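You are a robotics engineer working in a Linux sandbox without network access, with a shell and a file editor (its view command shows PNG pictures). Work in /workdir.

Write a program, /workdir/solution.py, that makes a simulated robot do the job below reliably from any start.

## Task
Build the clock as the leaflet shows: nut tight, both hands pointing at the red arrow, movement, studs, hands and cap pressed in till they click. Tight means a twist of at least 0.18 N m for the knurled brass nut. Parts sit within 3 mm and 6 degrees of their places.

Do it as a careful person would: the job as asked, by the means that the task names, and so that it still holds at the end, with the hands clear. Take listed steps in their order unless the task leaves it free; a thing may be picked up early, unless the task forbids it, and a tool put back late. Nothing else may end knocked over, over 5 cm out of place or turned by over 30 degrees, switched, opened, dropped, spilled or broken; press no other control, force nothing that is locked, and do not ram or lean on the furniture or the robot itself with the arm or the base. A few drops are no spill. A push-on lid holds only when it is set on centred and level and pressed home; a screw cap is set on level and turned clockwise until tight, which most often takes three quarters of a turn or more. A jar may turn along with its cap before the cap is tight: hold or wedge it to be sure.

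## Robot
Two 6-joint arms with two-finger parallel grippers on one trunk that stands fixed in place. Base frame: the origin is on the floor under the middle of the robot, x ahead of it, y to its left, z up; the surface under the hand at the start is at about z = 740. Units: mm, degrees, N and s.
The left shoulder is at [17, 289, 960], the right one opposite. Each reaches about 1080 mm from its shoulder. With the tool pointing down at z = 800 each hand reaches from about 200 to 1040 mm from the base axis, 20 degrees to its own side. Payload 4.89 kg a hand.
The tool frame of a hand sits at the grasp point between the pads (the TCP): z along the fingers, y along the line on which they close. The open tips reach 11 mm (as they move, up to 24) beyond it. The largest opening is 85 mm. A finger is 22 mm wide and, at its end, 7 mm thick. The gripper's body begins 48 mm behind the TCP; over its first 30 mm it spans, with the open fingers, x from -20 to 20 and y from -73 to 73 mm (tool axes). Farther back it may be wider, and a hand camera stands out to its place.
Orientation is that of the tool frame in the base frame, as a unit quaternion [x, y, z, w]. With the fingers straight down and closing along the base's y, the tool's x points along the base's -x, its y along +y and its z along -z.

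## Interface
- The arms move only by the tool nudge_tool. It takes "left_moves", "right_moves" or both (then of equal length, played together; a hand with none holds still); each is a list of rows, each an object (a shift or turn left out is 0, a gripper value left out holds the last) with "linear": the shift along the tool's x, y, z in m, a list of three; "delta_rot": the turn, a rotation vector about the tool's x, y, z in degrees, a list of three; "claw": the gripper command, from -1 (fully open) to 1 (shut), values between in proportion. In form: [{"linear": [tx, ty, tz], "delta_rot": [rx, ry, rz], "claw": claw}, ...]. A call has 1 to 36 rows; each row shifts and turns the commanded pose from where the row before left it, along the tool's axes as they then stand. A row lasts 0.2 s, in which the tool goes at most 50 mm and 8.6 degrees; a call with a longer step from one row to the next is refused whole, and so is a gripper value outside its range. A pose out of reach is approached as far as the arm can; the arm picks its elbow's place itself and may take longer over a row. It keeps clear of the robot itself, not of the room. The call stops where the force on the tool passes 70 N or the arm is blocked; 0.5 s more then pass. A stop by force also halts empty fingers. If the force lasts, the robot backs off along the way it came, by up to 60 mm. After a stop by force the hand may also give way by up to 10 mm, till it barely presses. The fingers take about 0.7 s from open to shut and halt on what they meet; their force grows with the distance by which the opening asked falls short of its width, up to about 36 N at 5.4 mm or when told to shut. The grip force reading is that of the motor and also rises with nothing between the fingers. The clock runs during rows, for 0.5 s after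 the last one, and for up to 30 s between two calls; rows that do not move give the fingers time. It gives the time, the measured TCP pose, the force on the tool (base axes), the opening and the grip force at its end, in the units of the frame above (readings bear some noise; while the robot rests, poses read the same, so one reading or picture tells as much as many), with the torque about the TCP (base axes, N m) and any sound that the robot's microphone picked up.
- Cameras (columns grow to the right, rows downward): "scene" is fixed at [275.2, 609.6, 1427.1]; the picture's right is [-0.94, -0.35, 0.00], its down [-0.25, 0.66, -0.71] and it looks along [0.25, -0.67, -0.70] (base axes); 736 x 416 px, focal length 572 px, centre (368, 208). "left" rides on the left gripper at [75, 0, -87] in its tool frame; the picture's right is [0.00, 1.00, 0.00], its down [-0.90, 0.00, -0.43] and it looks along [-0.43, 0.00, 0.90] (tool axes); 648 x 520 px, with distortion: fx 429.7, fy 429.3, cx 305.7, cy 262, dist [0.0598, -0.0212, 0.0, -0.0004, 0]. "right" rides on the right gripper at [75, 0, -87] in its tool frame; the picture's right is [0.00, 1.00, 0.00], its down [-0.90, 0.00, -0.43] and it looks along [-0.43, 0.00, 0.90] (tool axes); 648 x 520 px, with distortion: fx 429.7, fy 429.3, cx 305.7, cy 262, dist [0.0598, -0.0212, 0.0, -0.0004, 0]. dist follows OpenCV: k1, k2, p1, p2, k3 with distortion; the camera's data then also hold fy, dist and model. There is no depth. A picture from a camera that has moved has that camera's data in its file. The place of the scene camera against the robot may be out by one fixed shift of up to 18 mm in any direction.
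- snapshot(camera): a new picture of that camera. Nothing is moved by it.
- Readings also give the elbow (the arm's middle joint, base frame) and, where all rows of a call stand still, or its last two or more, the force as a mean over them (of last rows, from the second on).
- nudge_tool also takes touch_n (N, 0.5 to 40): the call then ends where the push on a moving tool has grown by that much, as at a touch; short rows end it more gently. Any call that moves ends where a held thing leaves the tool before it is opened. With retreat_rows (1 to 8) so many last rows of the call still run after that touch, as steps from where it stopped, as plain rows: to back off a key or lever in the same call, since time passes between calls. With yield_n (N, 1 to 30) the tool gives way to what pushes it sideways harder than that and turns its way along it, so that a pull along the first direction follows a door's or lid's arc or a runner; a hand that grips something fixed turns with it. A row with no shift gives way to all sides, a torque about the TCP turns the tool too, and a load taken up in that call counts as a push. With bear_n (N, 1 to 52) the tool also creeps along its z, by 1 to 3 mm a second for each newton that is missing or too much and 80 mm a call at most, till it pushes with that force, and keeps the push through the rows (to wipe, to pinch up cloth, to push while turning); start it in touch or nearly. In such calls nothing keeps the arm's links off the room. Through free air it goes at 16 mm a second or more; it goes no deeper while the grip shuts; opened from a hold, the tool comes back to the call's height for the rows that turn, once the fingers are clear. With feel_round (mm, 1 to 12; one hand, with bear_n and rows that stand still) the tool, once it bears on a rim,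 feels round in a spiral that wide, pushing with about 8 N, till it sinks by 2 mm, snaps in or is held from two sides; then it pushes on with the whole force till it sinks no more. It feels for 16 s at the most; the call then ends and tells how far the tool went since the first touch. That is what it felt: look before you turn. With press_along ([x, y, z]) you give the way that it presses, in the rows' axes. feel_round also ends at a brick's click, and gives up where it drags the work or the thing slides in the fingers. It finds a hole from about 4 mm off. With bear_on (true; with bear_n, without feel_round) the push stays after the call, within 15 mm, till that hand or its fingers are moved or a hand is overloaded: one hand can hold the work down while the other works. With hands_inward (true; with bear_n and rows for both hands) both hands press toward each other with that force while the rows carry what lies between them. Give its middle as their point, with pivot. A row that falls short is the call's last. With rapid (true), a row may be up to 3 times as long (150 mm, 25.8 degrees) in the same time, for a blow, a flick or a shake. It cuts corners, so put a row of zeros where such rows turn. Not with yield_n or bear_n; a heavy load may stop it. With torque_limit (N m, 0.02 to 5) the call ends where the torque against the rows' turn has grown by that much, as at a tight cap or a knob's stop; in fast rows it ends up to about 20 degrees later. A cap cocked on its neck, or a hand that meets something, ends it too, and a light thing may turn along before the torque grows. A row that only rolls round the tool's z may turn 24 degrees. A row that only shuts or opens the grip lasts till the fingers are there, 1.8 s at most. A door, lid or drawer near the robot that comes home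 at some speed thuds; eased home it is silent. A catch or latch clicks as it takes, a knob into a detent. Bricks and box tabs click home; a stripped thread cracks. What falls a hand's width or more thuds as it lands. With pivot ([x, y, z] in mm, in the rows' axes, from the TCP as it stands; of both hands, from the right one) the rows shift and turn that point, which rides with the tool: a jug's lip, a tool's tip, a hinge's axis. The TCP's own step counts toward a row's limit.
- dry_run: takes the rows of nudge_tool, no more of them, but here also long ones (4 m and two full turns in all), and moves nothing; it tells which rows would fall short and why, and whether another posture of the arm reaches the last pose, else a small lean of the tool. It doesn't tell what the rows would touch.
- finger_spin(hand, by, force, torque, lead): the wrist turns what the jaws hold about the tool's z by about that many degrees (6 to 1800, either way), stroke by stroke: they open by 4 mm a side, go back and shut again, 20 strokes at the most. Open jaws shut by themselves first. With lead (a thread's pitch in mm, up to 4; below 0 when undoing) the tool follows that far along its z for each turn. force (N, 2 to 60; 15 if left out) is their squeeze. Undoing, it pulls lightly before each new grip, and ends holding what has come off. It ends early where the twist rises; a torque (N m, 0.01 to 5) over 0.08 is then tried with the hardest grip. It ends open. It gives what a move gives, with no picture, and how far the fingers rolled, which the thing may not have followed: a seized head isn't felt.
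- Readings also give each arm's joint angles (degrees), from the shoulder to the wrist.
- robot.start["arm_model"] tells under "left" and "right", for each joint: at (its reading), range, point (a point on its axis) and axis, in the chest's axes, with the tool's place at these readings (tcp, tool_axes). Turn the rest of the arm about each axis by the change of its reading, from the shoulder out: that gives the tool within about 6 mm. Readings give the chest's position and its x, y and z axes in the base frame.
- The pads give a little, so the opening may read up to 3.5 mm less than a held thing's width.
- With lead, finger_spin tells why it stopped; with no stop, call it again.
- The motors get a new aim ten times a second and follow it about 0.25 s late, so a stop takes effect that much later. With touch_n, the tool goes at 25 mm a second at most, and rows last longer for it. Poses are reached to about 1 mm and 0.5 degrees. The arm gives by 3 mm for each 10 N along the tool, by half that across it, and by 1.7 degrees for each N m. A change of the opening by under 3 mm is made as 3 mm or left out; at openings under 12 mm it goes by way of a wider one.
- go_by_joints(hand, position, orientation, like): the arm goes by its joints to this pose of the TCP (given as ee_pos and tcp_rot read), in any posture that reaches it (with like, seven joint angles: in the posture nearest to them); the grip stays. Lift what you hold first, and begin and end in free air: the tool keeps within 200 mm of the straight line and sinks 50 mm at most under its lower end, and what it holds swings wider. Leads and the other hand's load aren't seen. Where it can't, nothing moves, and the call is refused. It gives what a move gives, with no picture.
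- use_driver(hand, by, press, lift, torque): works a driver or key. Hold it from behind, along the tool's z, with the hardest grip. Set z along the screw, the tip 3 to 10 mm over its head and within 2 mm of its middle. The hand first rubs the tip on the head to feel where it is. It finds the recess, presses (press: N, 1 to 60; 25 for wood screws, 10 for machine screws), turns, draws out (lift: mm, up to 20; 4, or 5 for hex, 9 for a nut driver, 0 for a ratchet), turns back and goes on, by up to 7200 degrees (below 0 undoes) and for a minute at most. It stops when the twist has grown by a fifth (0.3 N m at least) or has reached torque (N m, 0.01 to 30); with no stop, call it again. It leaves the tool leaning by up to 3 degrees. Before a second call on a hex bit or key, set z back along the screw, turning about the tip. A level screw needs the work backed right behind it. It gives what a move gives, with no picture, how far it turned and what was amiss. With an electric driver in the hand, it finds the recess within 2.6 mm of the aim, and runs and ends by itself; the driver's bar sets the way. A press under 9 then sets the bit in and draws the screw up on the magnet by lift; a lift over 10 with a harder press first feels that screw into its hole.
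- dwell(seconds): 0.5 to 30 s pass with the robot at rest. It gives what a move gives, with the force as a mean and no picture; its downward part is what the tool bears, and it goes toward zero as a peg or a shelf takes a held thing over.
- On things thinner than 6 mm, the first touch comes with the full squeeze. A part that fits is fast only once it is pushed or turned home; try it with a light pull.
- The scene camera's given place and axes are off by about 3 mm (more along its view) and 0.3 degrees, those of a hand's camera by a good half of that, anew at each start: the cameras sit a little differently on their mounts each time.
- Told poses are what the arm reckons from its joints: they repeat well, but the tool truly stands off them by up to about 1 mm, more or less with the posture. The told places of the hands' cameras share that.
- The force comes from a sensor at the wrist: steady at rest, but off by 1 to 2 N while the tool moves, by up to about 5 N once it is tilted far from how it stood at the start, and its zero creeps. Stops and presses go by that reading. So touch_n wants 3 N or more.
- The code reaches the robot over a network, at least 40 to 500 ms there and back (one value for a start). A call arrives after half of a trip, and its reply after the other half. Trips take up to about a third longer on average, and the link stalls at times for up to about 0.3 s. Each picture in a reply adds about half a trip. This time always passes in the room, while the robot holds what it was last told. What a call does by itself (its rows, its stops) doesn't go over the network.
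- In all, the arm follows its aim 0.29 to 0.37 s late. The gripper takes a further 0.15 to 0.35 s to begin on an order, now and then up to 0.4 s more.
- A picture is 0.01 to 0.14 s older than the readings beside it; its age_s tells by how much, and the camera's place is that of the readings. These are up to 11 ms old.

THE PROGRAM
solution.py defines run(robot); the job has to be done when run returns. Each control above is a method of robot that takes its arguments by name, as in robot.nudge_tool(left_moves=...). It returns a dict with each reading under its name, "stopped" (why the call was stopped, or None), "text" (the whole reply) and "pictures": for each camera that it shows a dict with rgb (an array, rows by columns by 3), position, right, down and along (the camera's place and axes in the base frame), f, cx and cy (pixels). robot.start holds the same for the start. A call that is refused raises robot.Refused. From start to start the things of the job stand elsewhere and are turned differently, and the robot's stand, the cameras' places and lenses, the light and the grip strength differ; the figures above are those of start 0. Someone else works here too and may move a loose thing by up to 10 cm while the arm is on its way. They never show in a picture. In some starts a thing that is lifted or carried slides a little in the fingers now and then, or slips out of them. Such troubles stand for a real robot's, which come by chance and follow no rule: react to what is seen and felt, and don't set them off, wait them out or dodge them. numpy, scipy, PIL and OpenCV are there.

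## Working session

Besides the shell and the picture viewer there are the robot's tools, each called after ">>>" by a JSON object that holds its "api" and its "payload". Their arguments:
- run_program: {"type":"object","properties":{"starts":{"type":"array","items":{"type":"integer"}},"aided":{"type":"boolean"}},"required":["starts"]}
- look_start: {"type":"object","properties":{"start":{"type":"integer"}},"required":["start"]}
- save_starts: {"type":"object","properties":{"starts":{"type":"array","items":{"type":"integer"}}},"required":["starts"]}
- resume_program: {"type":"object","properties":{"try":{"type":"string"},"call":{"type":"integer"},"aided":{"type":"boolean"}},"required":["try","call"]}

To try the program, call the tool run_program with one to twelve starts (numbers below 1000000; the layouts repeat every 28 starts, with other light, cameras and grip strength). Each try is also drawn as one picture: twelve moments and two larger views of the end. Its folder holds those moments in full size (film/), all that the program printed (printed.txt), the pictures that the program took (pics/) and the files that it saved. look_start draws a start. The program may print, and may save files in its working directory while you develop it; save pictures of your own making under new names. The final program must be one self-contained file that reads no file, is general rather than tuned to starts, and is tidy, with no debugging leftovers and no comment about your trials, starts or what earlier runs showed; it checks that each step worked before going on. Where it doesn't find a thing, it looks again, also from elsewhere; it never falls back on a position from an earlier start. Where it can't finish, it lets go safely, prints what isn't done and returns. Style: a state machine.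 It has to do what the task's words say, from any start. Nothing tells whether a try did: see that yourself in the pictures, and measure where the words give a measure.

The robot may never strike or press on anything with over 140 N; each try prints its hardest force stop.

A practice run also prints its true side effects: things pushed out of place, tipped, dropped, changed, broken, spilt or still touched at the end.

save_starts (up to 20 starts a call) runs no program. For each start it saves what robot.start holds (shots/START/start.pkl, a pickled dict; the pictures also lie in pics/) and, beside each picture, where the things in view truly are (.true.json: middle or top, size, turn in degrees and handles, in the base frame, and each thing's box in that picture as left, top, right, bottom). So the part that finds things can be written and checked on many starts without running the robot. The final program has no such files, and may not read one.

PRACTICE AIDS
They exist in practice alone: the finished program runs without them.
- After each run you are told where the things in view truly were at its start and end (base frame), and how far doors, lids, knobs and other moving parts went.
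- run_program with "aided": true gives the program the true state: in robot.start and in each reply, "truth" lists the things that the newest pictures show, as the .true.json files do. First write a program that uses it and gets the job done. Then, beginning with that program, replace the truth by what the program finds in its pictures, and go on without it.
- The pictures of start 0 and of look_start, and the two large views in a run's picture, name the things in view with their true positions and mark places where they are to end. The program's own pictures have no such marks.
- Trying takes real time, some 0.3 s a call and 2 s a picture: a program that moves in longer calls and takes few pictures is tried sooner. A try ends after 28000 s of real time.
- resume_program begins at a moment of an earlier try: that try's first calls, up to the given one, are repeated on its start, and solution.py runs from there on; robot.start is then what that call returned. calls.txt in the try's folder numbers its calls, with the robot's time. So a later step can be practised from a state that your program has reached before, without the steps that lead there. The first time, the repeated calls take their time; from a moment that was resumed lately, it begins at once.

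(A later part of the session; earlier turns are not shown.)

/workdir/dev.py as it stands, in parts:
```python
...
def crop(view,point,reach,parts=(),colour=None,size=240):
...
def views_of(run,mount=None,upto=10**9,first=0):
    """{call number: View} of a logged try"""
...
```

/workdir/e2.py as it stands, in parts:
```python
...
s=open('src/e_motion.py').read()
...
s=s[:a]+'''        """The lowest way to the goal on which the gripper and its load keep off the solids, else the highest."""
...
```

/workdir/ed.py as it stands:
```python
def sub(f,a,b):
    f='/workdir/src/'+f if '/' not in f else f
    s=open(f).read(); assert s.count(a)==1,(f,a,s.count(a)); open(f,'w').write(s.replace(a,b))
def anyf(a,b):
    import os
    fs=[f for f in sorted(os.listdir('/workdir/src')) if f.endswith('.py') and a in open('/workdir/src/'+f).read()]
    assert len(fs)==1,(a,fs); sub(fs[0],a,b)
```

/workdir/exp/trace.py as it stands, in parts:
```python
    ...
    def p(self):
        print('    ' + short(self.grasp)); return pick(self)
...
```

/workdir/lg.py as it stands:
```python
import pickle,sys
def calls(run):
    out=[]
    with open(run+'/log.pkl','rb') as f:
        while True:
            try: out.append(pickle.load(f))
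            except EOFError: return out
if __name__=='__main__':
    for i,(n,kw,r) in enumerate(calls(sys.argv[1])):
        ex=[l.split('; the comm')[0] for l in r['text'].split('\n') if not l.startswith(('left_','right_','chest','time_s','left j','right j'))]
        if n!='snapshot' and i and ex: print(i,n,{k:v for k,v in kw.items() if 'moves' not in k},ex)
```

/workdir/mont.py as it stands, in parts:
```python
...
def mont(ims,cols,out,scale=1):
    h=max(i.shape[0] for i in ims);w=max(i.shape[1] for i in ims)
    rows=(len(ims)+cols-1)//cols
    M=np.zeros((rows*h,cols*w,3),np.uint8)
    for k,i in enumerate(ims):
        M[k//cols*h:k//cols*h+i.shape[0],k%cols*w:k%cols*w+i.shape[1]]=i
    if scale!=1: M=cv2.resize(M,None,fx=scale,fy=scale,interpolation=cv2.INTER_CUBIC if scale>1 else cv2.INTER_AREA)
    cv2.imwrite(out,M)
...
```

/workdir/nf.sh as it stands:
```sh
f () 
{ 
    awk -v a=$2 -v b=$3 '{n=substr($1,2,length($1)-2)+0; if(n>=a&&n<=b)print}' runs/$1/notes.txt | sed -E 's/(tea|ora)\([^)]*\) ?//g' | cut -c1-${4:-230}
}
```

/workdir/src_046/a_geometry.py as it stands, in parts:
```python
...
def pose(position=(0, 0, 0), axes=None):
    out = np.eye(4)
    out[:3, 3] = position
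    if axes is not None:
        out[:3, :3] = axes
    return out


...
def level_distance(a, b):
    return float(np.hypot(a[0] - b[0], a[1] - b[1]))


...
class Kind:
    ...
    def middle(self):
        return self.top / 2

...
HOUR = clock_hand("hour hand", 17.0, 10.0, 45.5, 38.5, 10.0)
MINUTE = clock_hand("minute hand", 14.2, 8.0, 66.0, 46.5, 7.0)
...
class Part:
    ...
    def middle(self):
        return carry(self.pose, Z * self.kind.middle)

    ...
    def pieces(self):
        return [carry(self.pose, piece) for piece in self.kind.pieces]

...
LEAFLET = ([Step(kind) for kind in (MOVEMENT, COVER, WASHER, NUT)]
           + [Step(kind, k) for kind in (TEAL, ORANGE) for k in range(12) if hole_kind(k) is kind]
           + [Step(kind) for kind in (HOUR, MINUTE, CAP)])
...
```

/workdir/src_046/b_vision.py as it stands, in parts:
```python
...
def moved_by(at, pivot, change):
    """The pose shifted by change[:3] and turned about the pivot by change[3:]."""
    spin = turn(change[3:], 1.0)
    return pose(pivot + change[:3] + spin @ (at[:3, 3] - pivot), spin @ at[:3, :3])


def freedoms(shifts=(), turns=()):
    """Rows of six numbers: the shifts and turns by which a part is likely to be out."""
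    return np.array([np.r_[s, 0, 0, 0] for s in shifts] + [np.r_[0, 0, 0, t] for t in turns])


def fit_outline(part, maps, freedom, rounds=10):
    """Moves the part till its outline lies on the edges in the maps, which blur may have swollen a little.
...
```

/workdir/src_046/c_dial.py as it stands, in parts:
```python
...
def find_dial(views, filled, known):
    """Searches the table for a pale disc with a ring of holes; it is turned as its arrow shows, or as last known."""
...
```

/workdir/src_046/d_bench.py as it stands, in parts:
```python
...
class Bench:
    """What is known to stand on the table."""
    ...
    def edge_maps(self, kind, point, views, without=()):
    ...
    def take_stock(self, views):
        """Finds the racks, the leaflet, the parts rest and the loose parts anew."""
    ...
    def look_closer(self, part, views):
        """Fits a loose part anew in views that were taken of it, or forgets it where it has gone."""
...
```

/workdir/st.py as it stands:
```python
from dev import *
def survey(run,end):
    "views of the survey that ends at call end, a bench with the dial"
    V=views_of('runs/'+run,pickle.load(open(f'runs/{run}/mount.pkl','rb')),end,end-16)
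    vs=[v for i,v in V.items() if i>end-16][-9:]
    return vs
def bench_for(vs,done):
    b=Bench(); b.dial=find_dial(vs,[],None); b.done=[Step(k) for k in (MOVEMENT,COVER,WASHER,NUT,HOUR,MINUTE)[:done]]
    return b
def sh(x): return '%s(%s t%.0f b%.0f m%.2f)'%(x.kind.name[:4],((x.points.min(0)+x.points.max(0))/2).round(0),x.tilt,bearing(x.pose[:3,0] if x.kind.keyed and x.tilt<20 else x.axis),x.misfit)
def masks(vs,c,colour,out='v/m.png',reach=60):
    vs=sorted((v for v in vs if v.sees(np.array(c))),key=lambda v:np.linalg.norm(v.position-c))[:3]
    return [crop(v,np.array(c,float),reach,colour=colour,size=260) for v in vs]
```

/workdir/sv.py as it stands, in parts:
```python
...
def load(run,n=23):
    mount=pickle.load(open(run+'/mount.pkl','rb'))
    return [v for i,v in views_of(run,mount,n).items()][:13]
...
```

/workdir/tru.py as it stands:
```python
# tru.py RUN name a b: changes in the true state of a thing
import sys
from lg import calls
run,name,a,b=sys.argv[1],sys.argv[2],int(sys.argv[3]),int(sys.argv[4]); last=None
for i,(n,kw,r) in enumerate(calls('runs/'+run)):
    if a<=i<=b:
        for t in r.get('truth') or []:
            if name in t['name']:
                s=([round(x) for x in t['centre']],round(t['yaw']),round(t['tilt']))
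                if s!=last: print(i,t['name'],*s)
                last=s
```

```bash
cd /workdir && cat src/b_vision.py; cat dev.py
```

```text
# ---------------------------------------------------------------- pictures

def log_colours(rgb):
    """Redness, yellowness and lightness of each pixel; the first two don't change in shade."""
    r, g, b = np.moveaxis(np.log(rgb + 4.0), -1, 0)
    return np.stack([r - g, g - b, g])


def least(*terms):
    return np.minimum.reduce(terms)


def darkness(red, yellow, light):
    return least(-0.42 - light - red, -0.45 - 0.35 * (light + red) - 2.2 * yellow,
                 0.25 - np.abs(red + 0.15), yellow + 0.65)


def blackness(red, yellow, light):
    return np.maximum(darkness(red, yellow, light), least(-0.95 - light, 0.3 - red))


# Each rule is positive on its colour; the arguments are taken against the table's wood.
COLOURS = {
    "teal": lambda red, yellow, light: -0.40 - red,
    "orange": lambda red, yellow, light: least(red - 0.25, yellow + 0.07, 0.22 + 0.55 * red - yellow),
    "red": lambda red, yellow, light: least(red - 0.42, 0.02 - yellow + 0.08 * red),
    "yellow": lambda red, yellow, light: least(yellow - 0.15, 0.05 + 0.6 * yellow - red),
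    "brass": lambda red, yellow, light: least(yellow - 0.22, 0.6 * yellow - 0.05 - red),
    "steel": lambda red, yellow, light: least(-0.10 - yellow - 0.5 * red, red + 0.35, 0.015 - red),
    "pale": lambda red, yellow, light: least(-0.15 - yellow, red + 0.35, light + 0.55),
    "wood": lambda red, yellow, light: least(0.1 - np.abs(red), 0.13 - np.abs(yellow), light + 0.45),
    "hole": lambda red, yellow, light: -0.8 - light,
    "dark": darkness,
    "case": blackness,
    "works": lambda red, yellow, light: np.maximum(blackness(red, yellow, light),
                                                   least(yellow - 0.2, 0.9 * yellow - red)),
}


def fill_holes(mask, largest):
    for contour in cv2.findContours(mask, cv2.RETR_LIST, cv2.CHAIN_APPROX_SIMPLE)[0]:
        if 0 < cv2.contourArea(contour, True) < largest:
            cv2.drawContours(mask, [contour], -1, 1, -1)
    return mask


class View:
    """One picture of a hand's camera, freed of distortion, with the place it was taken from."""

    def __init__(self, picture, hand, tool, gap, wood=None):
        self.hand, self.tool, self.gap = hand, tool, gap
        self.lens = np.array([[picture["f"], 0, picture["cx"]],
                              [0, picture["fy"], picture["cy"]], [0, 0, 1.0]])
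        rgb = cv2.undistort(np.ascontiguousarray(picture["rgb"]), self.lens,
                            np.array(picture["dist"], float))
        self.rgb = cv2.GaussianBlur(rgb.astype(np.float32), (0, 0), 0.7)
        self.told = pose(picture["position"], frame(np.array(picture["along"], float),
                                                    np.array(picture["right"], float)))
        self.correct(np.zeros(6))
        self.wood = np.median(log_colours(self.rgb[self.clear_pixels(8)]), axis=1) if wood is None else wood
        self.last_score = {}

    def correct(self, fix):
        """Applies the error of the camera's mount: a shift in tool axes and a turn of its own."""
        self.position = self.told[:3, 3] + self.tool[:3, :3] @ fix[:3]
        self.axes = self.told[:3, :3] @ turn(fix[3:], 1.0)
        self.matrix = self.lens @ self.axes.T

    def clear_pixels(self, margin):
        """The pixels that lie within the picture and that the fingers don't cover."""
        frame_ = np.ones(self.rgb.shape[:2], np.uint8)
        frame_[8:-8, 9:-9] = 0
        return (frame_ | self.paint([carry(self.tool, piece) for piece in finger_pieces(self.gap)], margin)) == 0

    @cached_property
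    def clear(self):
        return self.clear_pixels(4)

    def project(self, points):
        p = (np.asarray(points, float) - self.position) @ self.matrix.T
        return p[..., :2] / np.maximum(p[..., 2:], 1.0)

    def on_level(self, pixel, z):
        ray = np.linalg.solve(self.matrix, [pixel[0], pixel[1], 1.0])
        return self.position + ray * (z - self.position[2]) / min(ray[2], -0.05)

    def pixel_size(self, point):
        return max(float((point - self.position) @ self.axes[:, 2]), 1.0) / self.lens[0, 0]

    def sample(self, image, points):
        u, v = np.moveaxis(np.rint(self.project(points)).astype(int), -1, 0)
        return image[np.clip(v, 0, image.shape[0] - 1), np.clip(u, 0, image.shape[1] - 1)]

    def sees(self, points):
        return self.sample(self.clear, points)

    def paint(self, pieces, margin):
        """The pixels that these convex pieces cover, and so many more round them."""
        canvas = np.zeros(self.rgb.shape[:2], np.uint8)
        for piece in pieces:
            hull = cv2.convexHull(np.clip(self.project(piece), -4000, 4000).astype(np.float32))
            cv2.fillConvexPoly(canvas, np.rint(hull * 16).astype(np.int32), 1, shift=4)
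        return cv2.dilate(canvas, np.ones((2 * margin + 1,) * 2, np.uint8))

    def score(self, colour):
        if colour not in self.last_score:
            against_wood = log_colours(self.rgb) - self.wood[:, None, None]
            if colour == "orange":
                against_wood[0] += 0.12 * (self.rgb[..., 0] > 250)      # overexposed, so redder than it shows
            self.last_score = {colour: COLOURS[colour](*against_wood).astype(np.float32)}
        return self.last_score[colour]

    def mask(self, colour):
        return ((self.score(colour) > 0) & self.clear).astype(np.uint8)

    def flatten(self, image, corner, size, step):
        """The image as it lies on the level of corner, with columns along x and rows along y."""
        to_pixels = self.matrix @ np.column_stack([X * step, Y * step, corner - self.position])
        return cv2.warpPerspective(image, to_pixels, size, flags=cv2.INTER_LINEAR | cv2.WARP_INVERSE_MAP)

    def blobs(self, colour, z):
        """Place on level z and area of each patch of this colour."""
        mask = cv2.morphologyEx(self.mask(colour), cv2.MORPH_OPEN, np.ones((3, 3), np.uint8))
        for contour in cv2.findContours(mask, cv2.RETR_CCOMP, cv2.CHAIN_APPROX_NONE)[0]:
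            m = cv2.moments(contour)
            if m["m00"] > 12 and cv2.contourArea(contour, True) < 0:
                place = self.on_level((m["m10"] / m["m00"], m["m01"] / m["m00"]), z)
                yield place, (m["m00"] + 0.5 * len(contour)) * self.pixel_size(place) ** 2

    def shows_bore(self, part):
        """Whether the top of an upright part is dark in its middle."""
        rings = [[radius * heading(a) + part.kind.top * Z for a in range(0, 360, 30)] for radius in (1.0, 5.0)]
        middle, rim = np.median(self.sample(self.rgb[..., 0], carry(part.pose, rings)), axis=1)
        return middle < 0.7 * rim

    def washers(self, centre, reach):
        """Places of washers on the level of centre, the clearest first. They mirror all, so only their rims tell."""
        step = max(0.4, 0.8 * self.pixel_size(centre))
        corner, size, half = centre - reach * (X + Y), (int(2 * reach / step),) * 2, int(14 / step)
        along_y, along_x = np.gradient(self.flatten(np.log(self.rgb + 4.0), corner, size, step), step, axis=(0, 1))
        edges = ((along_x + 1j * along_y) ** 2).sum(2)
        edges /= np.abs(edges) + 0.03 ** 2
        rows, columns = np.mgrid[-half:half + 1, -half:half + 1] * step
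        rims = []
        for radius in (WASHER.radius, WASHER_BORE / 2):
            ring = np.exp(-((np.hypot(rows, columns) - radius) / 0.7) ** 2)
            ring = ring / ring.sum() * np.exp(2j * np.arctan2(rows, columns))
            rims.append(cv2.filter2D(edges.real, -1, ring.real) + cv2.filter2D(edges.imag, -1, ring.imag))
        match = (rims[0] + rims[1]) * (least(*rims) > 0.35)
        peaks = np.argwhere((match > 0) & (match >= cv2.dilate(match, np.ones((half, half)))))
        face = np.array([radius * heading(a) for radius in (7.0, 10.3) for a in range(0, 360, 20)])
        places = [corner + step * np.r_[column, row, 0] for row, column in sorted(peaks, key=lambda at: -match[tuple(at)])]
        return [place for place in places if (self.sample(self.score("steel"), place + face) > 0).mean() > 0.8]

    def spots(self, kind):
        """The pixels at the middles of whole patches that have the colour, girth and length of this kind."""
        centre = self.on_level(self.lens[:2, 2], TABLE + 12)
        step = self.pixel_size(centre)
        if kind is WASHER:
            yield from (self.project(place) for place in self.washers(centre, 380 * step) if self.sees(place))
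        colour = "case" if kind is MOVEMENT else kind.colour
        mask = fill_holes(cv2.medianBlur(self.mask(colour), 3), 400 / step ** 2)
        if kind.keyed:
            mask = cv2.morphologyEx(mask, cv2.MORPH_OPEN, np.ones((2 * int(1.6 / step) + 1,) * 2, np.uint8))
        depth = cv2.GaussianBlur(cv2.distanceTransform(mask, cv2.DIST_L2, 5), (0, 0), 1.5 / step)
        narrowest = kind.radius * (0.25 if kind is MOVEMENT else 0.45)
        peaks = depth >= cv2.dilate(depth, np.ones((2 * int(narrowest / step) + 3,) * 2, np.uint8))
        length = np.ptp(kind.points, axis=0).max()
        shortest, longest = (0.85, 1.16) if kind in (HOUR, MINUTE) else (0.6, 2.6 if kind.pin else 1.6)
        cut_off = cv2.dilate(1 - self.clear.astype(np.uint8), np.ones((5, 5), np.uint8)) > 0
        count, labels, boxes, _ = cv2.connectedComponentsWithStats(mask)
        for label in range(1, count):
            x, y, w, h, area = boxes[label]
            patch = labels[y:y + h, x:x + w] == label
            hollow = np.median(self.score(colour)[y:y + h, x:x + w][patch]) < 0.02
            if area * step ** 2 < narrowest ** 2 or hollow or cut_off[y:y + h, x:x + w][patch].any():
                continue
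            hull = cv2.convexHull(cv2.findNonZero(patch.astype(np.uint8)))[:, 0] + (x, y)
            rim = np.float32([self.on_level(pixel, TABLE + 12)[:2] for pixel in hull])
            inner = depth[y:y + h, x:x + w] * patch
            girth = inner.max() * self.pixel_size(self.on_level((x + w / 2, y + h / 2), TABLE + 12))
            if narrowest < girth < 1.35 * kind.radius and shortest < 2 * cv2.minEnclosingCircle(rim)[1] / length < longest:
                tops = peaks[y:y + h, x:x + w] & (inner >= (0.75 if kind.pin else 1.0) * inner.max())
                yield from cv2.connectedComponentsWithStats(tops.astype(np.uint8))[3][1:] + (x, y)


def coverage(views, colour, corner, size, step):
    """For a grid on the level of corner: how many views show the colour there, and how many see it."""
    return (sum(view.flatten(view.mask(colour).astype(np.float32), corner, size, step) for view in views),
            sum(view.flatten(view.clear.astype(np.float32), corner, size, step) for view in views))


# ---------------------------------------------------------------- fitting outlines

class EdgeMap:
    """Signed distance in mm to the edge of a colour, in the piece of a view round a point.

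    The edge can't be seen behind the solids, nor next to the alike pieces, which have its colour.
    """

    def __init__(self, view, kind, point, solids=(), alike=(), blur=0.0):
        reach = kind.size + 14
        self.view, self.step = view, view.pixel_size(point)
        self.blur = max(blur, 0.3 + 0.5 * self.step)
        bundle = point + np.vstack([0 * Z, reach * np.eye(3), -reach * np.eye(3)])
        self.solids = [solid for solid in solids if solid.crossed(view.position, bundle).any()
                       or solid.clearance(point[None], 2 * reach) < 2 * reach]
        self.merged = view.paint(alike, 3) > 0
        half = int(min(reach / self.step * 1.3, 330)) + 6
        self.zoom = 3 if half < 60 else 2
        self.corner = np.rint(view.project(point)) - half
        window = np.array([[1 / self.zoom, 0, self.corner[0]], [0, 1 / self.zoom, self.corner[1]]])
        rims = view.washers(point + kind.middle * Z, reach) if kind is WASHER else []
        score = view.paint([rims[0] - kind.top * Z + kind.points], 0) - 0.6 if rims else view.score(kind.colour)
        score, clear = (cv2.warpAffine(np.float32(image), window, (2 * half * self.zoom,) * 2, borderValue=-1,
                                       flags=cv2.INTER_LINEAR | cv2.WARP_INVERSE_MAP) for image in (score, view.clear))
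        mask = cv2.medianBlur((score > 0).astype(np.uint8), 5)
        mask |= fill_holes(mask & (clear > 0.5), 150 / (self.step / self.zoom) ** 2)
        outside = cv2.distanceTransform(1 - mask, cv2.DIST_L2, 5)
        inside = cv2.distanceTransform(mask, cv2.DIST_L2, 5)
        signed = np.clip(np.where(mask > 0, 0.5 - inside, outside - 0.5), -500, 500)
        self.field = cv2.GaussianBlur((signed * self.step / self.zoom).astype(np.float32), (0, 0), 1.0)

    def hidden(self, points):
        eye = self.view.position
        just_before = points + (eye - points) * 2.0 / np.linalg.norm(eye - points, axis=1, keepdims=True)
        return np.any([self.view.sample(self.merged, points)]
                      + [solid.crossed(eye, just_before) for solid in self.solids], axis=0)

    def distance(self, points):
        at = ((self.view.project(points) - self.corner) * self.zoom).astype(np.float32)
        return cv2.remap(self.field, at[..., 0], at[..., 1], cv2.INTER_LINEAR,
                         borderMode=cv2.BORDER_REPLICATE).astype(float)


def outline(view, pieces, spacing):
    """Points of the pieces that lie on their joint outline in the view."""
    hulls, rims = [], []
    for piece in pieces:
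        pixels = view.project(piece)
        order = cv2.convexHull(pixels.astype(np.float32), returnPoints=False).ravel()
        ring = np.append(order, order[0])
        edges = np.diff(pixels[ring], axis=0)
        lengths = np.hypot(*edges.T) + 1e-9
        run = np.append(0, np.cumsum(lengths))
        marks = np.linspace(0, run[-1], max(8, int(run[-1] / spacing)), endpoint=False)
        rims.append(np.column_stack([np.interp(marks, run, piece[ring, i]) for i in range(3)]))
        normals = np.column_stack([edges[:, 1], -edges[:, 0]]) / lengths[:, None]
        hulls.append((normals, (normals * pixels[order]).sum(1)))
    kept = []
    for i, rim in enumerate(rims):
        pixels, free = view.project(rim), np.ones(len(rim), bool)
        for j, (normals, offsets) in enumerate(hulls):
            if j != i:
                free &= (pixels @ normals.T - offsets).max(1) > 0.5
        kept.append(rim[free])
    return np.vstack(kept)


def moved_by(at, pivot, change):
    """The pose shifted by change[:3] and turned about the pivot by change[3:]."""
    spin = turn(change[3:], 1.0)
    return pose(pivot + change[:3] + spin @ (at[:3, 3] - pivot), spin @ at[:3, :3])


def freedoms(shifts=(), turns=()):
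    """Rows of six numbers: the shifts and turns by which a part is likely to be out."""
    return np.array([np.r_[s, 0, 0, 0] for s in shifts] + [np.r_[0, 0, 0, t] for t in turns])


def fit_outline(part, maps, freedom, rounds=10):
    """Moves the part till its outline lies on the edges in the maps, which blur may have swollen a little.

    The result's misfit runs from 0 (all of the outline found) to 1 (none of it).
    """
    kind, pivot = part.kind, part.middle
    probes = 0.3 / (np.linalg.norm(freedom[:, :3], axis=1) + np.linalg.norm(freedom[:, 3:], axis=1) * kind.size / 57)
    amounts, swell = np.zeros(len(freedom)), 0.0
    for i in range(rounds + 1):
        at = moved_by(part.pose, pivot, amounts @ freedom)
        pieces = Part(kind, at).pieces
        nearby = [np.eye(4)] + [moved_by(part.pose, pivot, amounts @ freedom + row * probe) @ inverse(at)
                                for row, probe in zip(freedom, probes) if i < rounds]
        found, widths, in_view = [], [], 0
        for edges in maps:
            points = outline(edges.view, pieces, max(1.5, kind.size / 24 / edges.step))
            points = points[edges.view.sees(points)]
            in_view += len(points)
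            points = points[~edges.hidden(points)]
            if len(points):
                found.append(edges.distance(np.stack([carry(near, points) for near in nearby])))
                widths.append(np.full(len(points), edges.blur))
        if sum(map(len, widths)) < 10:
            return Part(kind, at, 1.0)
        found, widths = np.hstack(found), np.concatenate(widths)
        errors = found[0] + swell * widths
        if i == rounds:
            loose = 2 * widths if rounds else 6 * widths
            missed = np.sum(errors ** 2 / (errors ** 2 + loose ** 2)) + 0.4 * (in_view - len(errors))
            return Part(kind, at, float(missed / in_view + 0.05 * swell ** 2))
        slopes = np.column_stack([(found[1:] - found[0]).T / probes, widths])
        soft = widths * max(1.0, 6.0 * 0.7 ** i)
        weights = 1 / (1 + (errors / soft) ** 2) / (3 * widths) ** 2
        stiffness = np.append(np.ones(len(amounts)), 4.0)
        system = slopes.T @ (slopes * weights[:, None]) + np.diag(stiffness)
        change = np.linalg.solve(system, slopes.T @ (errors * weights) + stiffness * np.append(amounts, swell))
        amounts, swell = amounts - change[:-1], float(np.clip(swell - change[-1], -1, 1))


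def leaning_fit(part, maps):
    """The fitted part itself, unless it suits two views clearly better when it leans on something."""
    if part.misfit < 0.2 or len(maps) < 2:
        return part
    leans = [0 * Z] + [30 * part.pose[:3, :3] @ way for way in (X, -X, Y, -Y) if not part.kind.pin]
    guesses = [Part(part.kind, moved_by(part.pose, part.middle, np.r_[0, 0, 0, lean])) for lean in leans]
    fit = min((fit_outline(guess, maps, freedoms(4 * np.eye(3), 12 * np.eye(3))) for guess in guesses),
              key=lambda fit: fit.misfit)
    return fit if fit.misfit < part.misfit - 0.1 and fit.points[:, 2].min() > TABLE - 2 else part


def resting_axes(kind):
    """The ways in which a part of this kind may rest, each as a list of axes that differ by their turn."""
    def tipped(tilt, step, rolls=(0,)):
        return [turn(Z, a) @ turn(Y, tilt) @ turn(Z, roll) for a in range(0, 360, step) for roll in rolls]

    if kind is MOVEMENT:
        return [tipped(0, 15)] + [tipped(tilt, 20, (roll,)) for tilt in (90, 114) for roll in (0, 90, 180, 270, 45, -45)]
    if kind.keyed:
        return [tipped(0, 10), [axes @ turn(X, 90) for axes in tipped(3.5, 10)]]
    if kind.pin:
        return [tipped(0, 360), tipped(180, 360), tipped(92, 30), tipped(58, 30)]
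    return [tipped(0, 360)] + ([tipped(90, 30)] if kind is CAP else [])


def resting_fits(kind, view, pixel, level, maps):
    """Fits to the maps for a part that shows at the pixel, in each way that it may rest on the level."""
    slide = [8 * X, 8 * Y, (1.0 if len(maps) > 1 else 0.2) * Z]
    on_foot = [(ways, -((kind.points - Z * kind.middle) @ ways[0][2]).min()) for ways in resting_axes(kind)]
    hanging = [([np.eye(3)], kind.middle)] if kind.pin and level > TABLE + PIN else []
    for ways, depth in on_foot + hanging:
        middle = view.on_level(pixel, level + depth)
        guesses = [Part(kind, pose(middle - axes[:, 2] * kind.middle, axes)) for axes in ways]
        guesses.sort(key=lambda guess: fit_outline(guess, maps, freedoms(slide), 0).misfit)
        for guess in guesses[:1 + len(ways) // 8]:
            fit = fit_outline(guess, maps, freedoms(slide, [25 * Z] if len(ways) > 1 else []), 8)
            yield Part(kind, shifted(fit.pose, max(0.0, middle[2] - fit.middle[2]) * Z), fit.misfit)
import glob,json,pickle,time,sys
for f in sorted(glob.glob('/workdir/src/[a-y]*.py')): exec(compile(open(f).read(),f,'exec'))
from mont import mont
np.set_printoptions(precision=2,suppress=True,linewidth=200)
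def loadview(f,hand,wood=None):
    d=json.load(open(f+'.json')); d['rgb']=cv2.imread(f+'.png')[:,:,::-1].copy()
    return View(d,hand,pose(d['tcp'],Rotation.from_quat(d['rot']).as_matrix()),d['gap'],wood)
def survey_views(run):
    vs=[]
    for h in HANDS:
        first=loadview(f'{run}/{h[0].upper()}0',h)
        vs+=[first]+[loadview(f'{run}/{h[0].upper()}{k}',h,first.wood) for k in (1,2)]
    return vs
def truth(s): return json.load(open(f'/workdir/shots/{s%28}/pics/000_scene.true.json'))['things']
def crop(view,point,reach,parts=(),colour=None,size=240):
    c=view.project(point);half=reach/view.pixel_size(point);k=size/2/half
    M=np.array([[k,0,size/2-k*c[0]],[0,k,size/2-k*c[1]]])
    im=np.uint8(np.clip(cv2.warpAffine(view.rgb,M,(size,size),flags=cv2.INTER_CUBIC),0,255))[:,:,::-1].copy()
    if colour:
        m=np.uint8(cv2.warpAffine(view.score(colour),M,(size,size),borderValue=-1)>0)
        cv2.drawContours(im,cv2.findContours(m,cv2.RETR_LIST,cv2.CHAIN_APPROX_NONE)[0],-1,(255,255,255),1)
    for p in parts:
        pts=outline(view,[carry(p.pose,q) for q in p.kind.pieces],4/k)
        for q,ok in zip(view.project(pts),view.sees(pts)): cv2.circle(im,tuple(int(round(x)) for x in M@np.r_[q,1]),1,(255,0,0) if ok else (0,255,255),-1)
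    return im
from lg import calls
def views_of(run,mount=None,upto=10**9,first=0):
    """{call number: View} of a logged try"""
    out={};wood={};rd={}
    for i,(n,kw,r) in enumerate(calls(run)):
        rd.update(r)
        if i>upto: break
        if n=='snapshot' and kw['camera'] in HANDS and (i>=first or kw['camera'] not in wood):
            h=kw['camera'];p=dict(r['pictures'][h]);p['rgb']=cv2.imdecode(p['rgb'],1)
            v=View(p,h,pose(rd[h+'_ee_pos'],Rotation.from_quat(rd[h+'_tcp_rot']).as_matrix()),rd[h+'_finger_gap'],wood.get(h));wood[h]=v.wood
            if mount: v.correct(np.array(mount[h]))
            v.truth=r.get('truth');out[i]=v
    return out
```

```bash
cd /workdir && . ./nf.sh; grep -n "Trouble\|met some\|closed to\|isn't" runs/046_start149/printed.txt | head -30; grep -n "" runs/046_start149/notes.txt | sed -E 's/(tea|ora)\([^)]*\) ?//g' | cut -c1-210 | sed -n 1,75p
```

```text
1:[0] SURVEY movement t0
2:[17] CALIBRATE movement t23
3:[30]    take_stock dial [740.9  37.4 739.3] b175.7 racks 2 rest True n=19 cov(773,321,5 t0 m0.11) mov(811,221,18 t90 m0.20) cap(634,-347,6 t0 m0.08) nut(719,-369,4 t0 m0.05) hou(759,-122,20 t0 m0.19) min(755,
4:[30]    errand G(left PASS_ON c16 open46 lean0 move([808.1 228.4 758. ] t90 b-71 m0.20))
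5:[30] LOOK movement t49
6:[34]    look_closer move([809. 229. 758.] t90 b-71 m0.23) cpu3
7:[34]     G(left PASS_ON c16 open46 lean0 move([809. 229. 758.] t90 b-71 m0.23))
8:[34] PICK movement t84
9:[36]    adjust [-0.   0.  -0.6] m0.13
10:[38]    touch 5N -0.4 
11:[39]    grip left 36.0 28N
12:[40] HAND_OVER movement t99
13:[44]    fit_held moved [-0.1  0.1 -0.7] turn 0.7 m0.35
14:[45]    touch 6N 0.5 
15:[46]    grip right 9.7 29N
16:[50] SET_IN movement t119
17:[52]    locate_dial True [741.6  37.4 739.8] b175.6
18:[52]    fit_held moved [-0.2  0.2 -0.2] turn 0.7 m0.08
19:[54]    touch 7N 7.3 stop
20:[55]    touch 14N 15.0 stop
21:[56]    touch 21N 17.2 stop heard: snap
22:[58] CHECK movement t136
23:[59]    locate_dial True [741.7  37.5 739.9] b175.7
24:[59]    fit_seat movement m0.19 d0.5 turn -0.2
25:[59]    errand G(left SET_ASIDE c42 open26 lean0 oran([749.3 311.6 758.2] t92 b13 m0.07)) cpu5
26:[59] LOOK cover t136
27:[64]    look_closer oran([749.8 312.2 758.2] t92 b13 m0.06)
28:[64]     G(left SET_ASIDE c42 open26 lean0 oran([749.8 312.2 758.2] t92 b13 m0.06))
29:[64] PICK cover t152
30:[66]    adjust [-0.  -0.  -0.3] m0.03
31:[68]    touch 5N -0.4 
32:[69]    grip left 15.3 29N
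33:[70] SET_ASIDE cover t162
34:[72]    touch 4N 5.7 stop
35:[74]    errand G(left SET_IN c0 open67 lean0 cove([773.  321.3 739.5] t0 b0 m0.09))
36:[74] LOOK cover t172
37:[78]    look_closer cove([773.5 321.3 740. ] t0 b0 m0.07)
38:[78]     G(left SET_IN c0 open67 lean0 cove([773.5 321.3 740. ] t0 b0 m0.07))
39:[78] PICK cover t178
40:[80]    adjust [-0.1  0.  -0.4] m1.05
41:[80] cover: the cover doesn't lie as it was seen
42:[80] RECOVER cover t181
43:[81] SURVEY cover t183
44:[102]    take_stock dial [740.9  36.3 738.3] b175.6 racks 2 rest True n=18 cov(714,376,5 t0 m0.10) cap(634,-347,6 t0 m0.10) nut(719,-369,4 t0 m0.06) hou(758,-121,20 t0 m0.18) min(755,-166,20 t0 m0.12) was(77
45:[102]    errand G(left SET_IN c0 open67 lean0 cove([714.4 375.8 740. ] t0 b0 m0.10))
46:[102] LOOK cover t218
47:[106]    look_closer cove([714.8 376.  740. ] t0 b0 m0.10)
48:[106]     G(left SET_IN c0 open67 lean0 cove([714.8 376.  740. ] t0 b0 m0.10))
49:[106] PICK cover t249
50:[108]    adjust [-0.  -0.  -0.3] m0.06
51:[110]    touch 5N 15.6 stop
52:[110] cover: the fingers met something 16 mm too early
53:[110] RECOVER cover t255
54:[111] SURVEY cover t256
55:[132]    take_stock dial [740.9  36.3 738.2] b175.6 racks 2 rest True n=18 cov(714,376,5 t0 m0.10) cap(634,-346,6 t0 m0.06) nut(719,-369,4 t0 m0.05) hou(759,-121,20 t0 m0.18) min(755,-166,20 t0 m0.13) was(77
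56:[132]    errand G(left SET_ASIDE c42 open81 lean0 cove([714.3 375.7 740.1] t0 b0 m0.10))
57:[132] LOOK cover t290
58:[136]    look_closer cove([714.8 375.9 740. ] t0 b0 m0.08)
59:[136]     G(left SET_ASIDE c42 open81 lean0 cove([714.8 375.9 740. ] t0 b0 m0.08))
60:[136] PICK cover t319
61:[138]    adjust [ 0.   0.1 -0.4] m0.07
62:[140]    touch 5N 31.4 stop
63:[140] cover: the fingers met something 31 mm too early
64:[140] RECOVER cover t325
65:[141] SURVEY cover t326
66:[162]    take_stock dial [740.8  36.3 738.3] b175.6 racks 2 rest True n=18 cov(714,376,5 t0 m0.10) cap(634,-347,6 t0 m0.08) nut(719,-369,4 t0 m0.08) hou(758,-121,20 t0 m0.16) min(755,-167,20 t0 m0.14) was(77
67:[162]    errand G(left SET_IN c0 open81 lean0 cove([714.4 375.8 740. ] t0 b0 m0.10))
68:[162] LOOK cover t362
69:[166]    look_closer cove([714.8 375.9 740. ] t0 b0 m0.08)
70:[166]     G(left SET_IN c0 open81 lean0 cove([714.8 375.9 740. ] t0 b0 m0.08))
71:[166] PICK cover t391
72:[168]    adjust [-0.   0.  -0.3] m0.05
73:[170]    touch 5N 30.7 stop
74:[170] cover: the fingers met something 31 mm too early
75:[170] RECOVER cover t396
```

```bash
cd /workdir && . ./nf.sh; grep -n "minute" runs/046_start147/notes.txt | head -3; grep -n "slipped\|closed to" runs/046_start147/notes.txt | cut -c1-120; awk '/minute hand/{p=1} p' runs/046_start147/notes.txt | sed -E 's/(tea|ora)\([^)]*\) ?//g' | cut -c1-200 | sed -n 1,60p
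```

```text
350:[506] LOOK minute hand t1017
353:[510] PICK minute hand t1024
357:[516] SET_IN minute hand t1036
28:[57] cover: the fingers closed to 0 mm, not to 57 mm
370:[546] minute hand: the fingers closed to 0 mm, not to 14 mm
382:[577] minute hand: the fingers closed to 0 mm, not to 14 mm
394:[608] minute hand: the fingers closed to 0 mm, not to 14 mm
406:[639] minute hand: the fingers closed to 0 mm, not to 14 mm
418:[672] minute hand: the fingers closed to 5 mm, not to 14 mm
430:[703] minute hand: the fingers closed to 0 mm, not to 14 mm
442:[734] minute hand: the fingers closed to 0 mm, not to 14 mm
[506] LOOK minute hand t1017
[510]    look_closer minu([ 755.  -230.   756.2] t0 b0 m0.15)
[510]     G(right SET_IN c0 open24 lean0 minu([ 755.  -230.   756.2] t0 b0 m0.15))
[510] PICK minute hand t1024
[512]    adjust [0.1 0.  0. ] m0.13
[514]    touch 5N -1.0 
[515]    grip right 14.5 27N
[516] SET_IN minute hand t1036
[517] minute hand: a move fell short: stopped in row 7 (right hand): the held thing left the tool
[517] RECOVER minute hand t1038
[517] SURVEY minute hand t1038
[537]    take_stock dial [686.3 -28.1 739.8] b111.0 racks 2 rest True n=2 cap(692,-393,7 t0 m0.07) min(728,-204,20 t0 m0.21) cpu4
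[537]    errand G(right SET_IN c0 open24 lean0 minu([ 727.6 -203.8  756. ] t0 b33 m0.21))
[537] LOOK minute hand t1066
[541]    look_closer minu([ 728.2 -204.2  756. ] t0 b33 m0.29)
[541]     G(right SET_IN c0 open24 lean0 minu([ 728.2 -204.2  756. ] t0 b33 m0.29))
[541] PICK minute hand t1077
[543]    adjust [ 0.1 -0.3  0. ] m0.29
[545]    touch 5N -0.2 
[546]    grip right 0.0 22N
[546] minute hand: the fingers closed to 0 mm, not to 14 mm
[546] RECOVER minute hand t1086
[548] SURVEY minute hand t1089
[568]    take_stock dial [686.1 -28.  739.7] b111.0 racks 2 rest True n=2 cap(693,-394,7 t0 m0.09) min(729,-204,6 t29 m0.11) cpu4
[568]    errand G(right SET_ASIDE c50 open32 lean0 minu([ 730.1 -203.   742.9] t29 b-142 m0.11))
[568] LOOK minute hand t1118
[572]    look_closer minu([ 729.2 -203.4  748.2] t18 b34 m0.20)
[572]     G(right SET_ASIDE c41 open21 lean18 minu([ 729.2 -203.4  748.2] t18 b34 m0.20))
[572] PICK minute hand t1129
[574]    adjust [-0.1 -0.5 -0.2] m0.20
[576]    touch 5N -0.4 
[577]    grip right 0.0 18N
[577] minute hand: the fingers closed to 0 mm, not to 14 mm
[577] RECOVER minute hand t1139
[579] SURVEY minute hand t1142
[599]    take_stock dial [686.2 -28.3 739.9] b111.0 racks 2 rest True n=2 cap(693,-393,6 t0 m0.06) min(726,-199,6 t28 m0.10) cpu5
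[599]    errand G(right SET_ASIDE c50 open32 lean0 minu([ 727.5 -198.4  742.8] t28 b-155 m0.10))
[599] LOOK minute hand t1173
[603]    look_closer minu([ 725.4 -199.7  756. ] t0 b28 m0.26)
[603]     G(right SET_IN c0 open38 lean0 minu([ 725.4 -199.7  756. ] t0 b28 m0.26))
[603] PICK minute hand t1185
[605]    adjust [-0.1 -0.  -0. ] m0.25
[607]    touch 5N 0.1 
[608]    grip right 0.0 22N
[608] minute hand: the fingers closed to 0 mm, not to 14 mm
[608] RECOVER minute hand t1195
[610] SURVEY minute hand t1198
[630]    take_stock dial [686.2 -28.1 739.8] b111.0 racks 2 rest True n=2 cap(692,-393,7 t0 m0.10) min(725,-199,4 t0 m0.39) cpu4
[630]    errand G(right SET_ASIDE c42 open24 lean0 minu([ 725.  -198.5  740.2] t0 b-0 m0.39))
[630] LOOK minute hand t1229
[634]    look_closer minu([ 725.2 -199.8  756. ] t0 b28 m0.29)
[634]     G(right SET_ASIDE c42 open38 lean0 minu([ 725.2 -199.8  756. ] t0 b28 m0.29))
[634] PICK minute hand t1240
[636]    adjust [-0.1 -0.2 -0. ] m0.25
[638]    touch 5N -0.2 
[639]    grip right 0.0 21N
[639] minute hand: the fingers closed to 0 mm, not to 14 mm
[639] RECOVER minute hand t1250
[641] SURVEY minute hand t1253
[661]    take_stock dial [686.2 -28.2 739.8] b111.0 racks 2 rest True n=2 cap(693,-394,7 t0 m0.12) min(767,394,20 t0 m0.22) cpu4
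```

```bash
cd /workdir && cat > chk4.py <<'EOF'
from st import *
ims=[]
run='046_start147'
M=pickle.load(open(f'runs/{run}/mount.pkl','rb'))
for end,last in ((537,541),(568,572),(599,603),(630,634)):
    V=views_of('runs/'+run,M,last,end-22); vs=[v for i,v in V.items() if end-22<i<=end][-11:]
    b=bench_for(vs,5); b.done+= [s for s in LEAFLET if s.hole is not None]
    b.rest=pose((782.7,-235.7,740))
    t=time.time(); b.take_stock(vs); p=[x for x in b.loose if x.kind is MINUTE][0]; t1=time.time()-t
    close=[v for i,v in V.items()][-2:]; t=time.time()
    f=b.look_closer(p,close); print(run,sh(p),b.rest[:3,3],f and sh(f),f and f.pose[:3,3],round(t1,1),round(time.time()-t,1))
    ims+=[crop(v,p.middle,70,[f] if f else [],colour='dark',size=200) for v in close]
mont(ims,4,'v/m.png')
EOF
python3 chk4.py; grep -n "rest" runs/046_start147/printed.txt | head; python3 tru.py 046_start147 2>&1 | tail -8
```

```text
Traceback (most recent call last):
  File "/workdir/tru.py", line 4, in <module>
    run,name,a,b=sys.argv[1],sys.argv[2],int(sys.argv[3]),int(sys.argv[4]); last=None
                             ~~~~~~~~^^^
IndexError: list index out of rangeTraceback (most recent call last):
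  File "/workdir/chk4.py", line 9, in <module>
    t=time.time(); b.take_stock(vs); p=[x for x in b.loose if x.kind is MINUTE][0]; t1=time.time()-t
                   ~~~~~~~~~~~~^^^^
  File "/workdir/src/d_bench.py", line 179, in take_stock
    self.racks, self.leaflets = find_racks(views, self.dial), find_leaflets(views, self.dial)
                                ~~~~~~~~~~^^^^^^^^^^^^^^^^^^
  File "/workdir/src/d_bench.py", line 37, in find_racks
    marks = [mark for mark in rack_marks(views) if level_distance(mark[0], dial[:3, 3]) > DIAL_RADIUS]
                                                                           ~~~~^^^^^^^
TypeError: 'NoneType' object is not subscriptable
```

View /workdir/v/m.png

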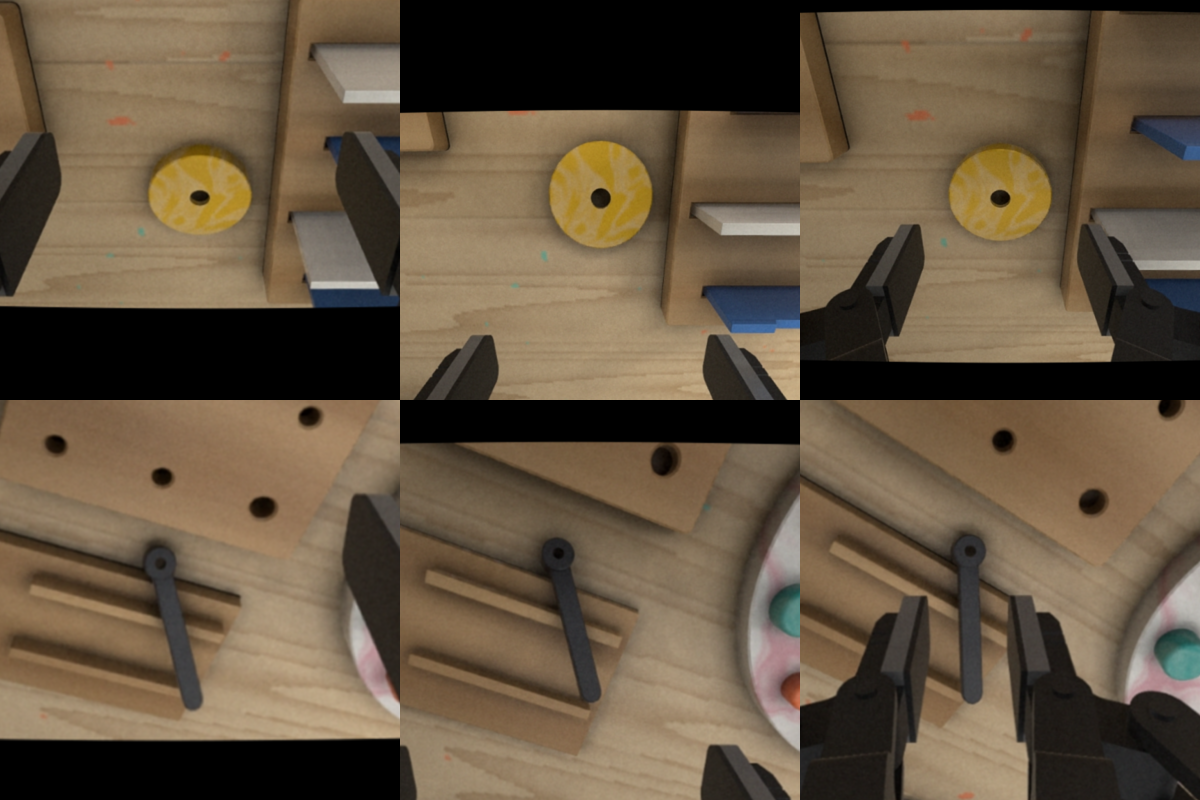

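```bash
cd /workdir && grep -n "rest\|parts" runs/046_start147/*.txt | grep -v notes | head -5; cat > chk4.py <<'EOF'
from st import *
ims=[]
run='046_start147'
M=pickle.load(open(f'runs/{run}/mount.pkl','rb'))
V=views_of('runs/'+run,M,30,0); b0=Bench(); vs=list(V.values()); b0.dial=find_dial(vs,[],None); b0.take_stock(vs)
for end,last in ((537,541),(568,572),(599,603),(630,634)):
    V=views_of('runs/'+run,M,last,end-22); vs=[v for i,v in V.items() if end-22<i<=end][-11:]
    b=Bench(); b.done=LEAFLET[:-2]; b.dial=find_dial(vs,b.filled,b0.dial); b.rest=b0.rest
    t=time.time(); b.take_stock(vs); p=[x for x in b.loose if x.kind is MINUTE][0]; t1=time.time()-t
    close=[v for i,v in V.items()][-2:]; t=time.time()
    f=b.look_closer(p,close); print(run,sh(p),b.rest[:3,3],f and sh(f),f and f.pose[:3,3],round(t1,1),round(time.time()-t,1))
    ims+=[crop(v,p.middle,70,[f] if f else [],colour='dark',size=200) for v in close]
mont(ims,4,'v/m.png')
EOF
python3 chk4.py
```

```text
046_start147 minu([ 752. -188.  760.] t0 b33 m0.21) [ 782.17 -235.01  740.  ] minu([ 753. -189.  760.] t0 b33 m0.29) [ 728.23 -204.2   756.  ] 3.9 1.6
046_start147 minu([ 749. -190.  759.] t29 b-142 m0.11) [ 782.17 -235.01  740.  ] minu([ 751. -189.  759.] t18 b34 m0.20) [ 729.19 -203.44  748.19] 3.5 1.6
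046_start147 minu([ 748. -188.  759.] t28 b-155 m0.10) [ 782.17 -235.01  740.  ] minu([ 751. -187.  760.] t0 b28 m0.26) [ 725.37 -199.67  756.  ] 3.6 1.6
046_start147 minu([ 754. -199.  744.] t0 b-0 m0.39) [ 782.17 -235.01  740.  ] minu([ 751. -187.  760.] t0 b28 m0.29) [ 725.19 -199.85  756.  ] 3.6 1.6
```

```bash
cd /workdir && cat > /tmp/e.py <<'EOF'
import sys; sys.path.insert(0,'/workdir')
from ed import *
anyf('''    guesses = [Part(part.kind, moved_by(part.pose, part.middle, np.r_[0, 0, 0, lean])) for lean in leans]
''','''    pivots = [part.middle] + ([part.pieces[1].mean(0)] if part.kind in (HOUR, MINUTE) else [])
    guesses = [Part(part.kind, moved_by(part.pose, pivot, np.r_[0, 0, 0, lean])) for pivot in pivots for lean in leans]
''')
EOF
python3 /tmp/e.py; python3 chk4.py
```

```text
046_start147 minu([ 752. -188.  760.] t0 b33 m0.21) [ 782.17 -235.01  740.  ] minu([ 753. -189.  760.] t0 b33 m0.29) [ 728.23 -204.2   756.  ] 4.4 1.8
046_start147 minu([ 749. -190.  759.] t29 b-142 m0.11) [ 782.17 -235.01  740.  ] minu([ 751. -189.  759.] t18 b34 m0.20) [ 729.19 -203.44  748.19] 4.0 1.8
046_start147 minu([ 748. -188.  759.] t28 b-155 m0.10) [ 782.17 -235.01  740.  ] minu([ 751. -187.  760.] t0 b28 m0.26) [ 725.37 -199.67  756.  ] 4.0 1.9
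046_start147 minu([ 754. -199.  744.] t0 b-0 m0.39) [ 782.17 -235.01  740.  ] minu([ 751. -187.  760.] t0 b28 m0.29) [ 725.19 -199.85  756.  ] 3.9 2.0
```

```bash
cd /workdir && cat > chk5.py <<'EOF'
from st import *
ims=[]
run='046_start147'
M=pickle.load(open(f'runs/{run}/mount.pkl','rb'))
V=views_of('runs/'+run,M,30,0); b0=Bench(); vs=list(V.values()); b0.dial=find_dial(vs,[],None); b0.take_stock(vs)
for end,last in ((537,541),(599,603)):
    V=views_of('runs/'+run,M,last,end-22); vs=[v for i,v in V.items() if end-22<i<=end][-11:]
    b=Bench(); b.done=LEAFLET[:-2]; b.dial=find_dial(vs,b.filled,b0.dial); b.rest=b0.rest
    b.take_stock(vs); p=[x for x in b.loose if x.kind is MINUTE][0]
    close=[v for i,v in V.items()][-2:]
    print([(v.position, np.degrees(np.arctan2(level_distance(v.position,p.middle),v.position[2]-p.middle[2]))) for v in close])
    f=b.look_closer(p,close); b.loose=[]
    maps=b.edge_maps(MINUTE,f.middle,close)
    for pivot in (f.middle,f.pieces[1].mean(0)):
      for way in (0*X,Y,-Y):
        g=Part(MINUTE,moved_by(f.pose,pivot,np.r_[0,0,0,30*f.pose[:3,:3]@way]))
        r=fit_outline(g,maps,freedoms(4*np.eye(3),12*np.eye(3)))
        print(way,r.pose[:3,3],r.tilt,r.misfit,[round(fit_outline(r,[m],freedoms([0.01*Z]),1).misfit,2) for m in maps])
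    ims+=[crop(v,r.pieces[1].mean(0),50,[x],colour='dark',size=300) for x in (f,r) for v in close]
mont(ims,4,'v/m.png')
EOF
python3 chk5.py; grep -h "minute" runs/046_start147/*.txt | tail -3 | cut -c1-300
```

```text
[(array([ 580.01, -255.13,  935.25]), np.float64(41.63796288735323)), (array([ 705.31, -209.93,  935.55]), np.float64(7.4744857567733805))]
[0. 0. 0.] [ 728.27 -204.04  753.11] 6.280736701205445 0.23861768630117045 [0.34, 0.14]
[0. 1. 0.] [ 727.12 -205.38  756.46] 29.67024052763669 0.3843061934149171 [0.52, 0.3]
[-0. -1. -0.] [ 729.22 -203.62  749.18] 16.179101262011002 0.23144829895551192 [0.25, 0.22]
[0. 0. 0.] [ 728.27 -204.04  753.11] 6.280736701205445 0.23861768630117045 [0.34, 0.14]
[0. 1. 0.] [ 733.77 -198.56  782.2 ] 26.11025570963175 0.41836558082737757 [0.61, 0.32]
[-0. -1. -0.] [ 736.72 -200.67  733.42] 35.03920047799098 0.2604505214967827 [0.23, 0.28]
[(array([ 579.01, -250.53,  921.85]), np.float64(41.51778915108999)), (array([ 704.21, -204.53,  922.35]), np.float64(7.2533473679212594))]
[0. 0. 0.] [ 725.54 -199.35  752.86] 6.16359278132289 0.2333003245639801 [0.34, 0.13]
[0. 1. 0.] [ 724.07 -200.25  757.19] 29.92736958243082 0.3670031628342386 [0.5, 0.29]
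[-0. -1. -0.] [ 726.53 -199.93  751.25] 16.682005170974723 0.24140586903770506 [0.32, 0.17]
[0. 0. 0.] [ 725.54 -199.35  752.86] 6.16359278132289 0.2333003245639801 [0.34, 0.13]
[0. 1. 0.] [ 729.34 -196.75  781.26] 22.32343266180476 0.35150522365323944 [0.53, 0.28]
[-0. -1. -0.] [ 734.76 -195.93  732.9 ] 32.05598426949382 0.2983732687312552 [0.27, 0.33]
[792] SURVEY minute hand t1534
[812] FINISH minute hand t1565
[812] Not done: minute hand, cap
```

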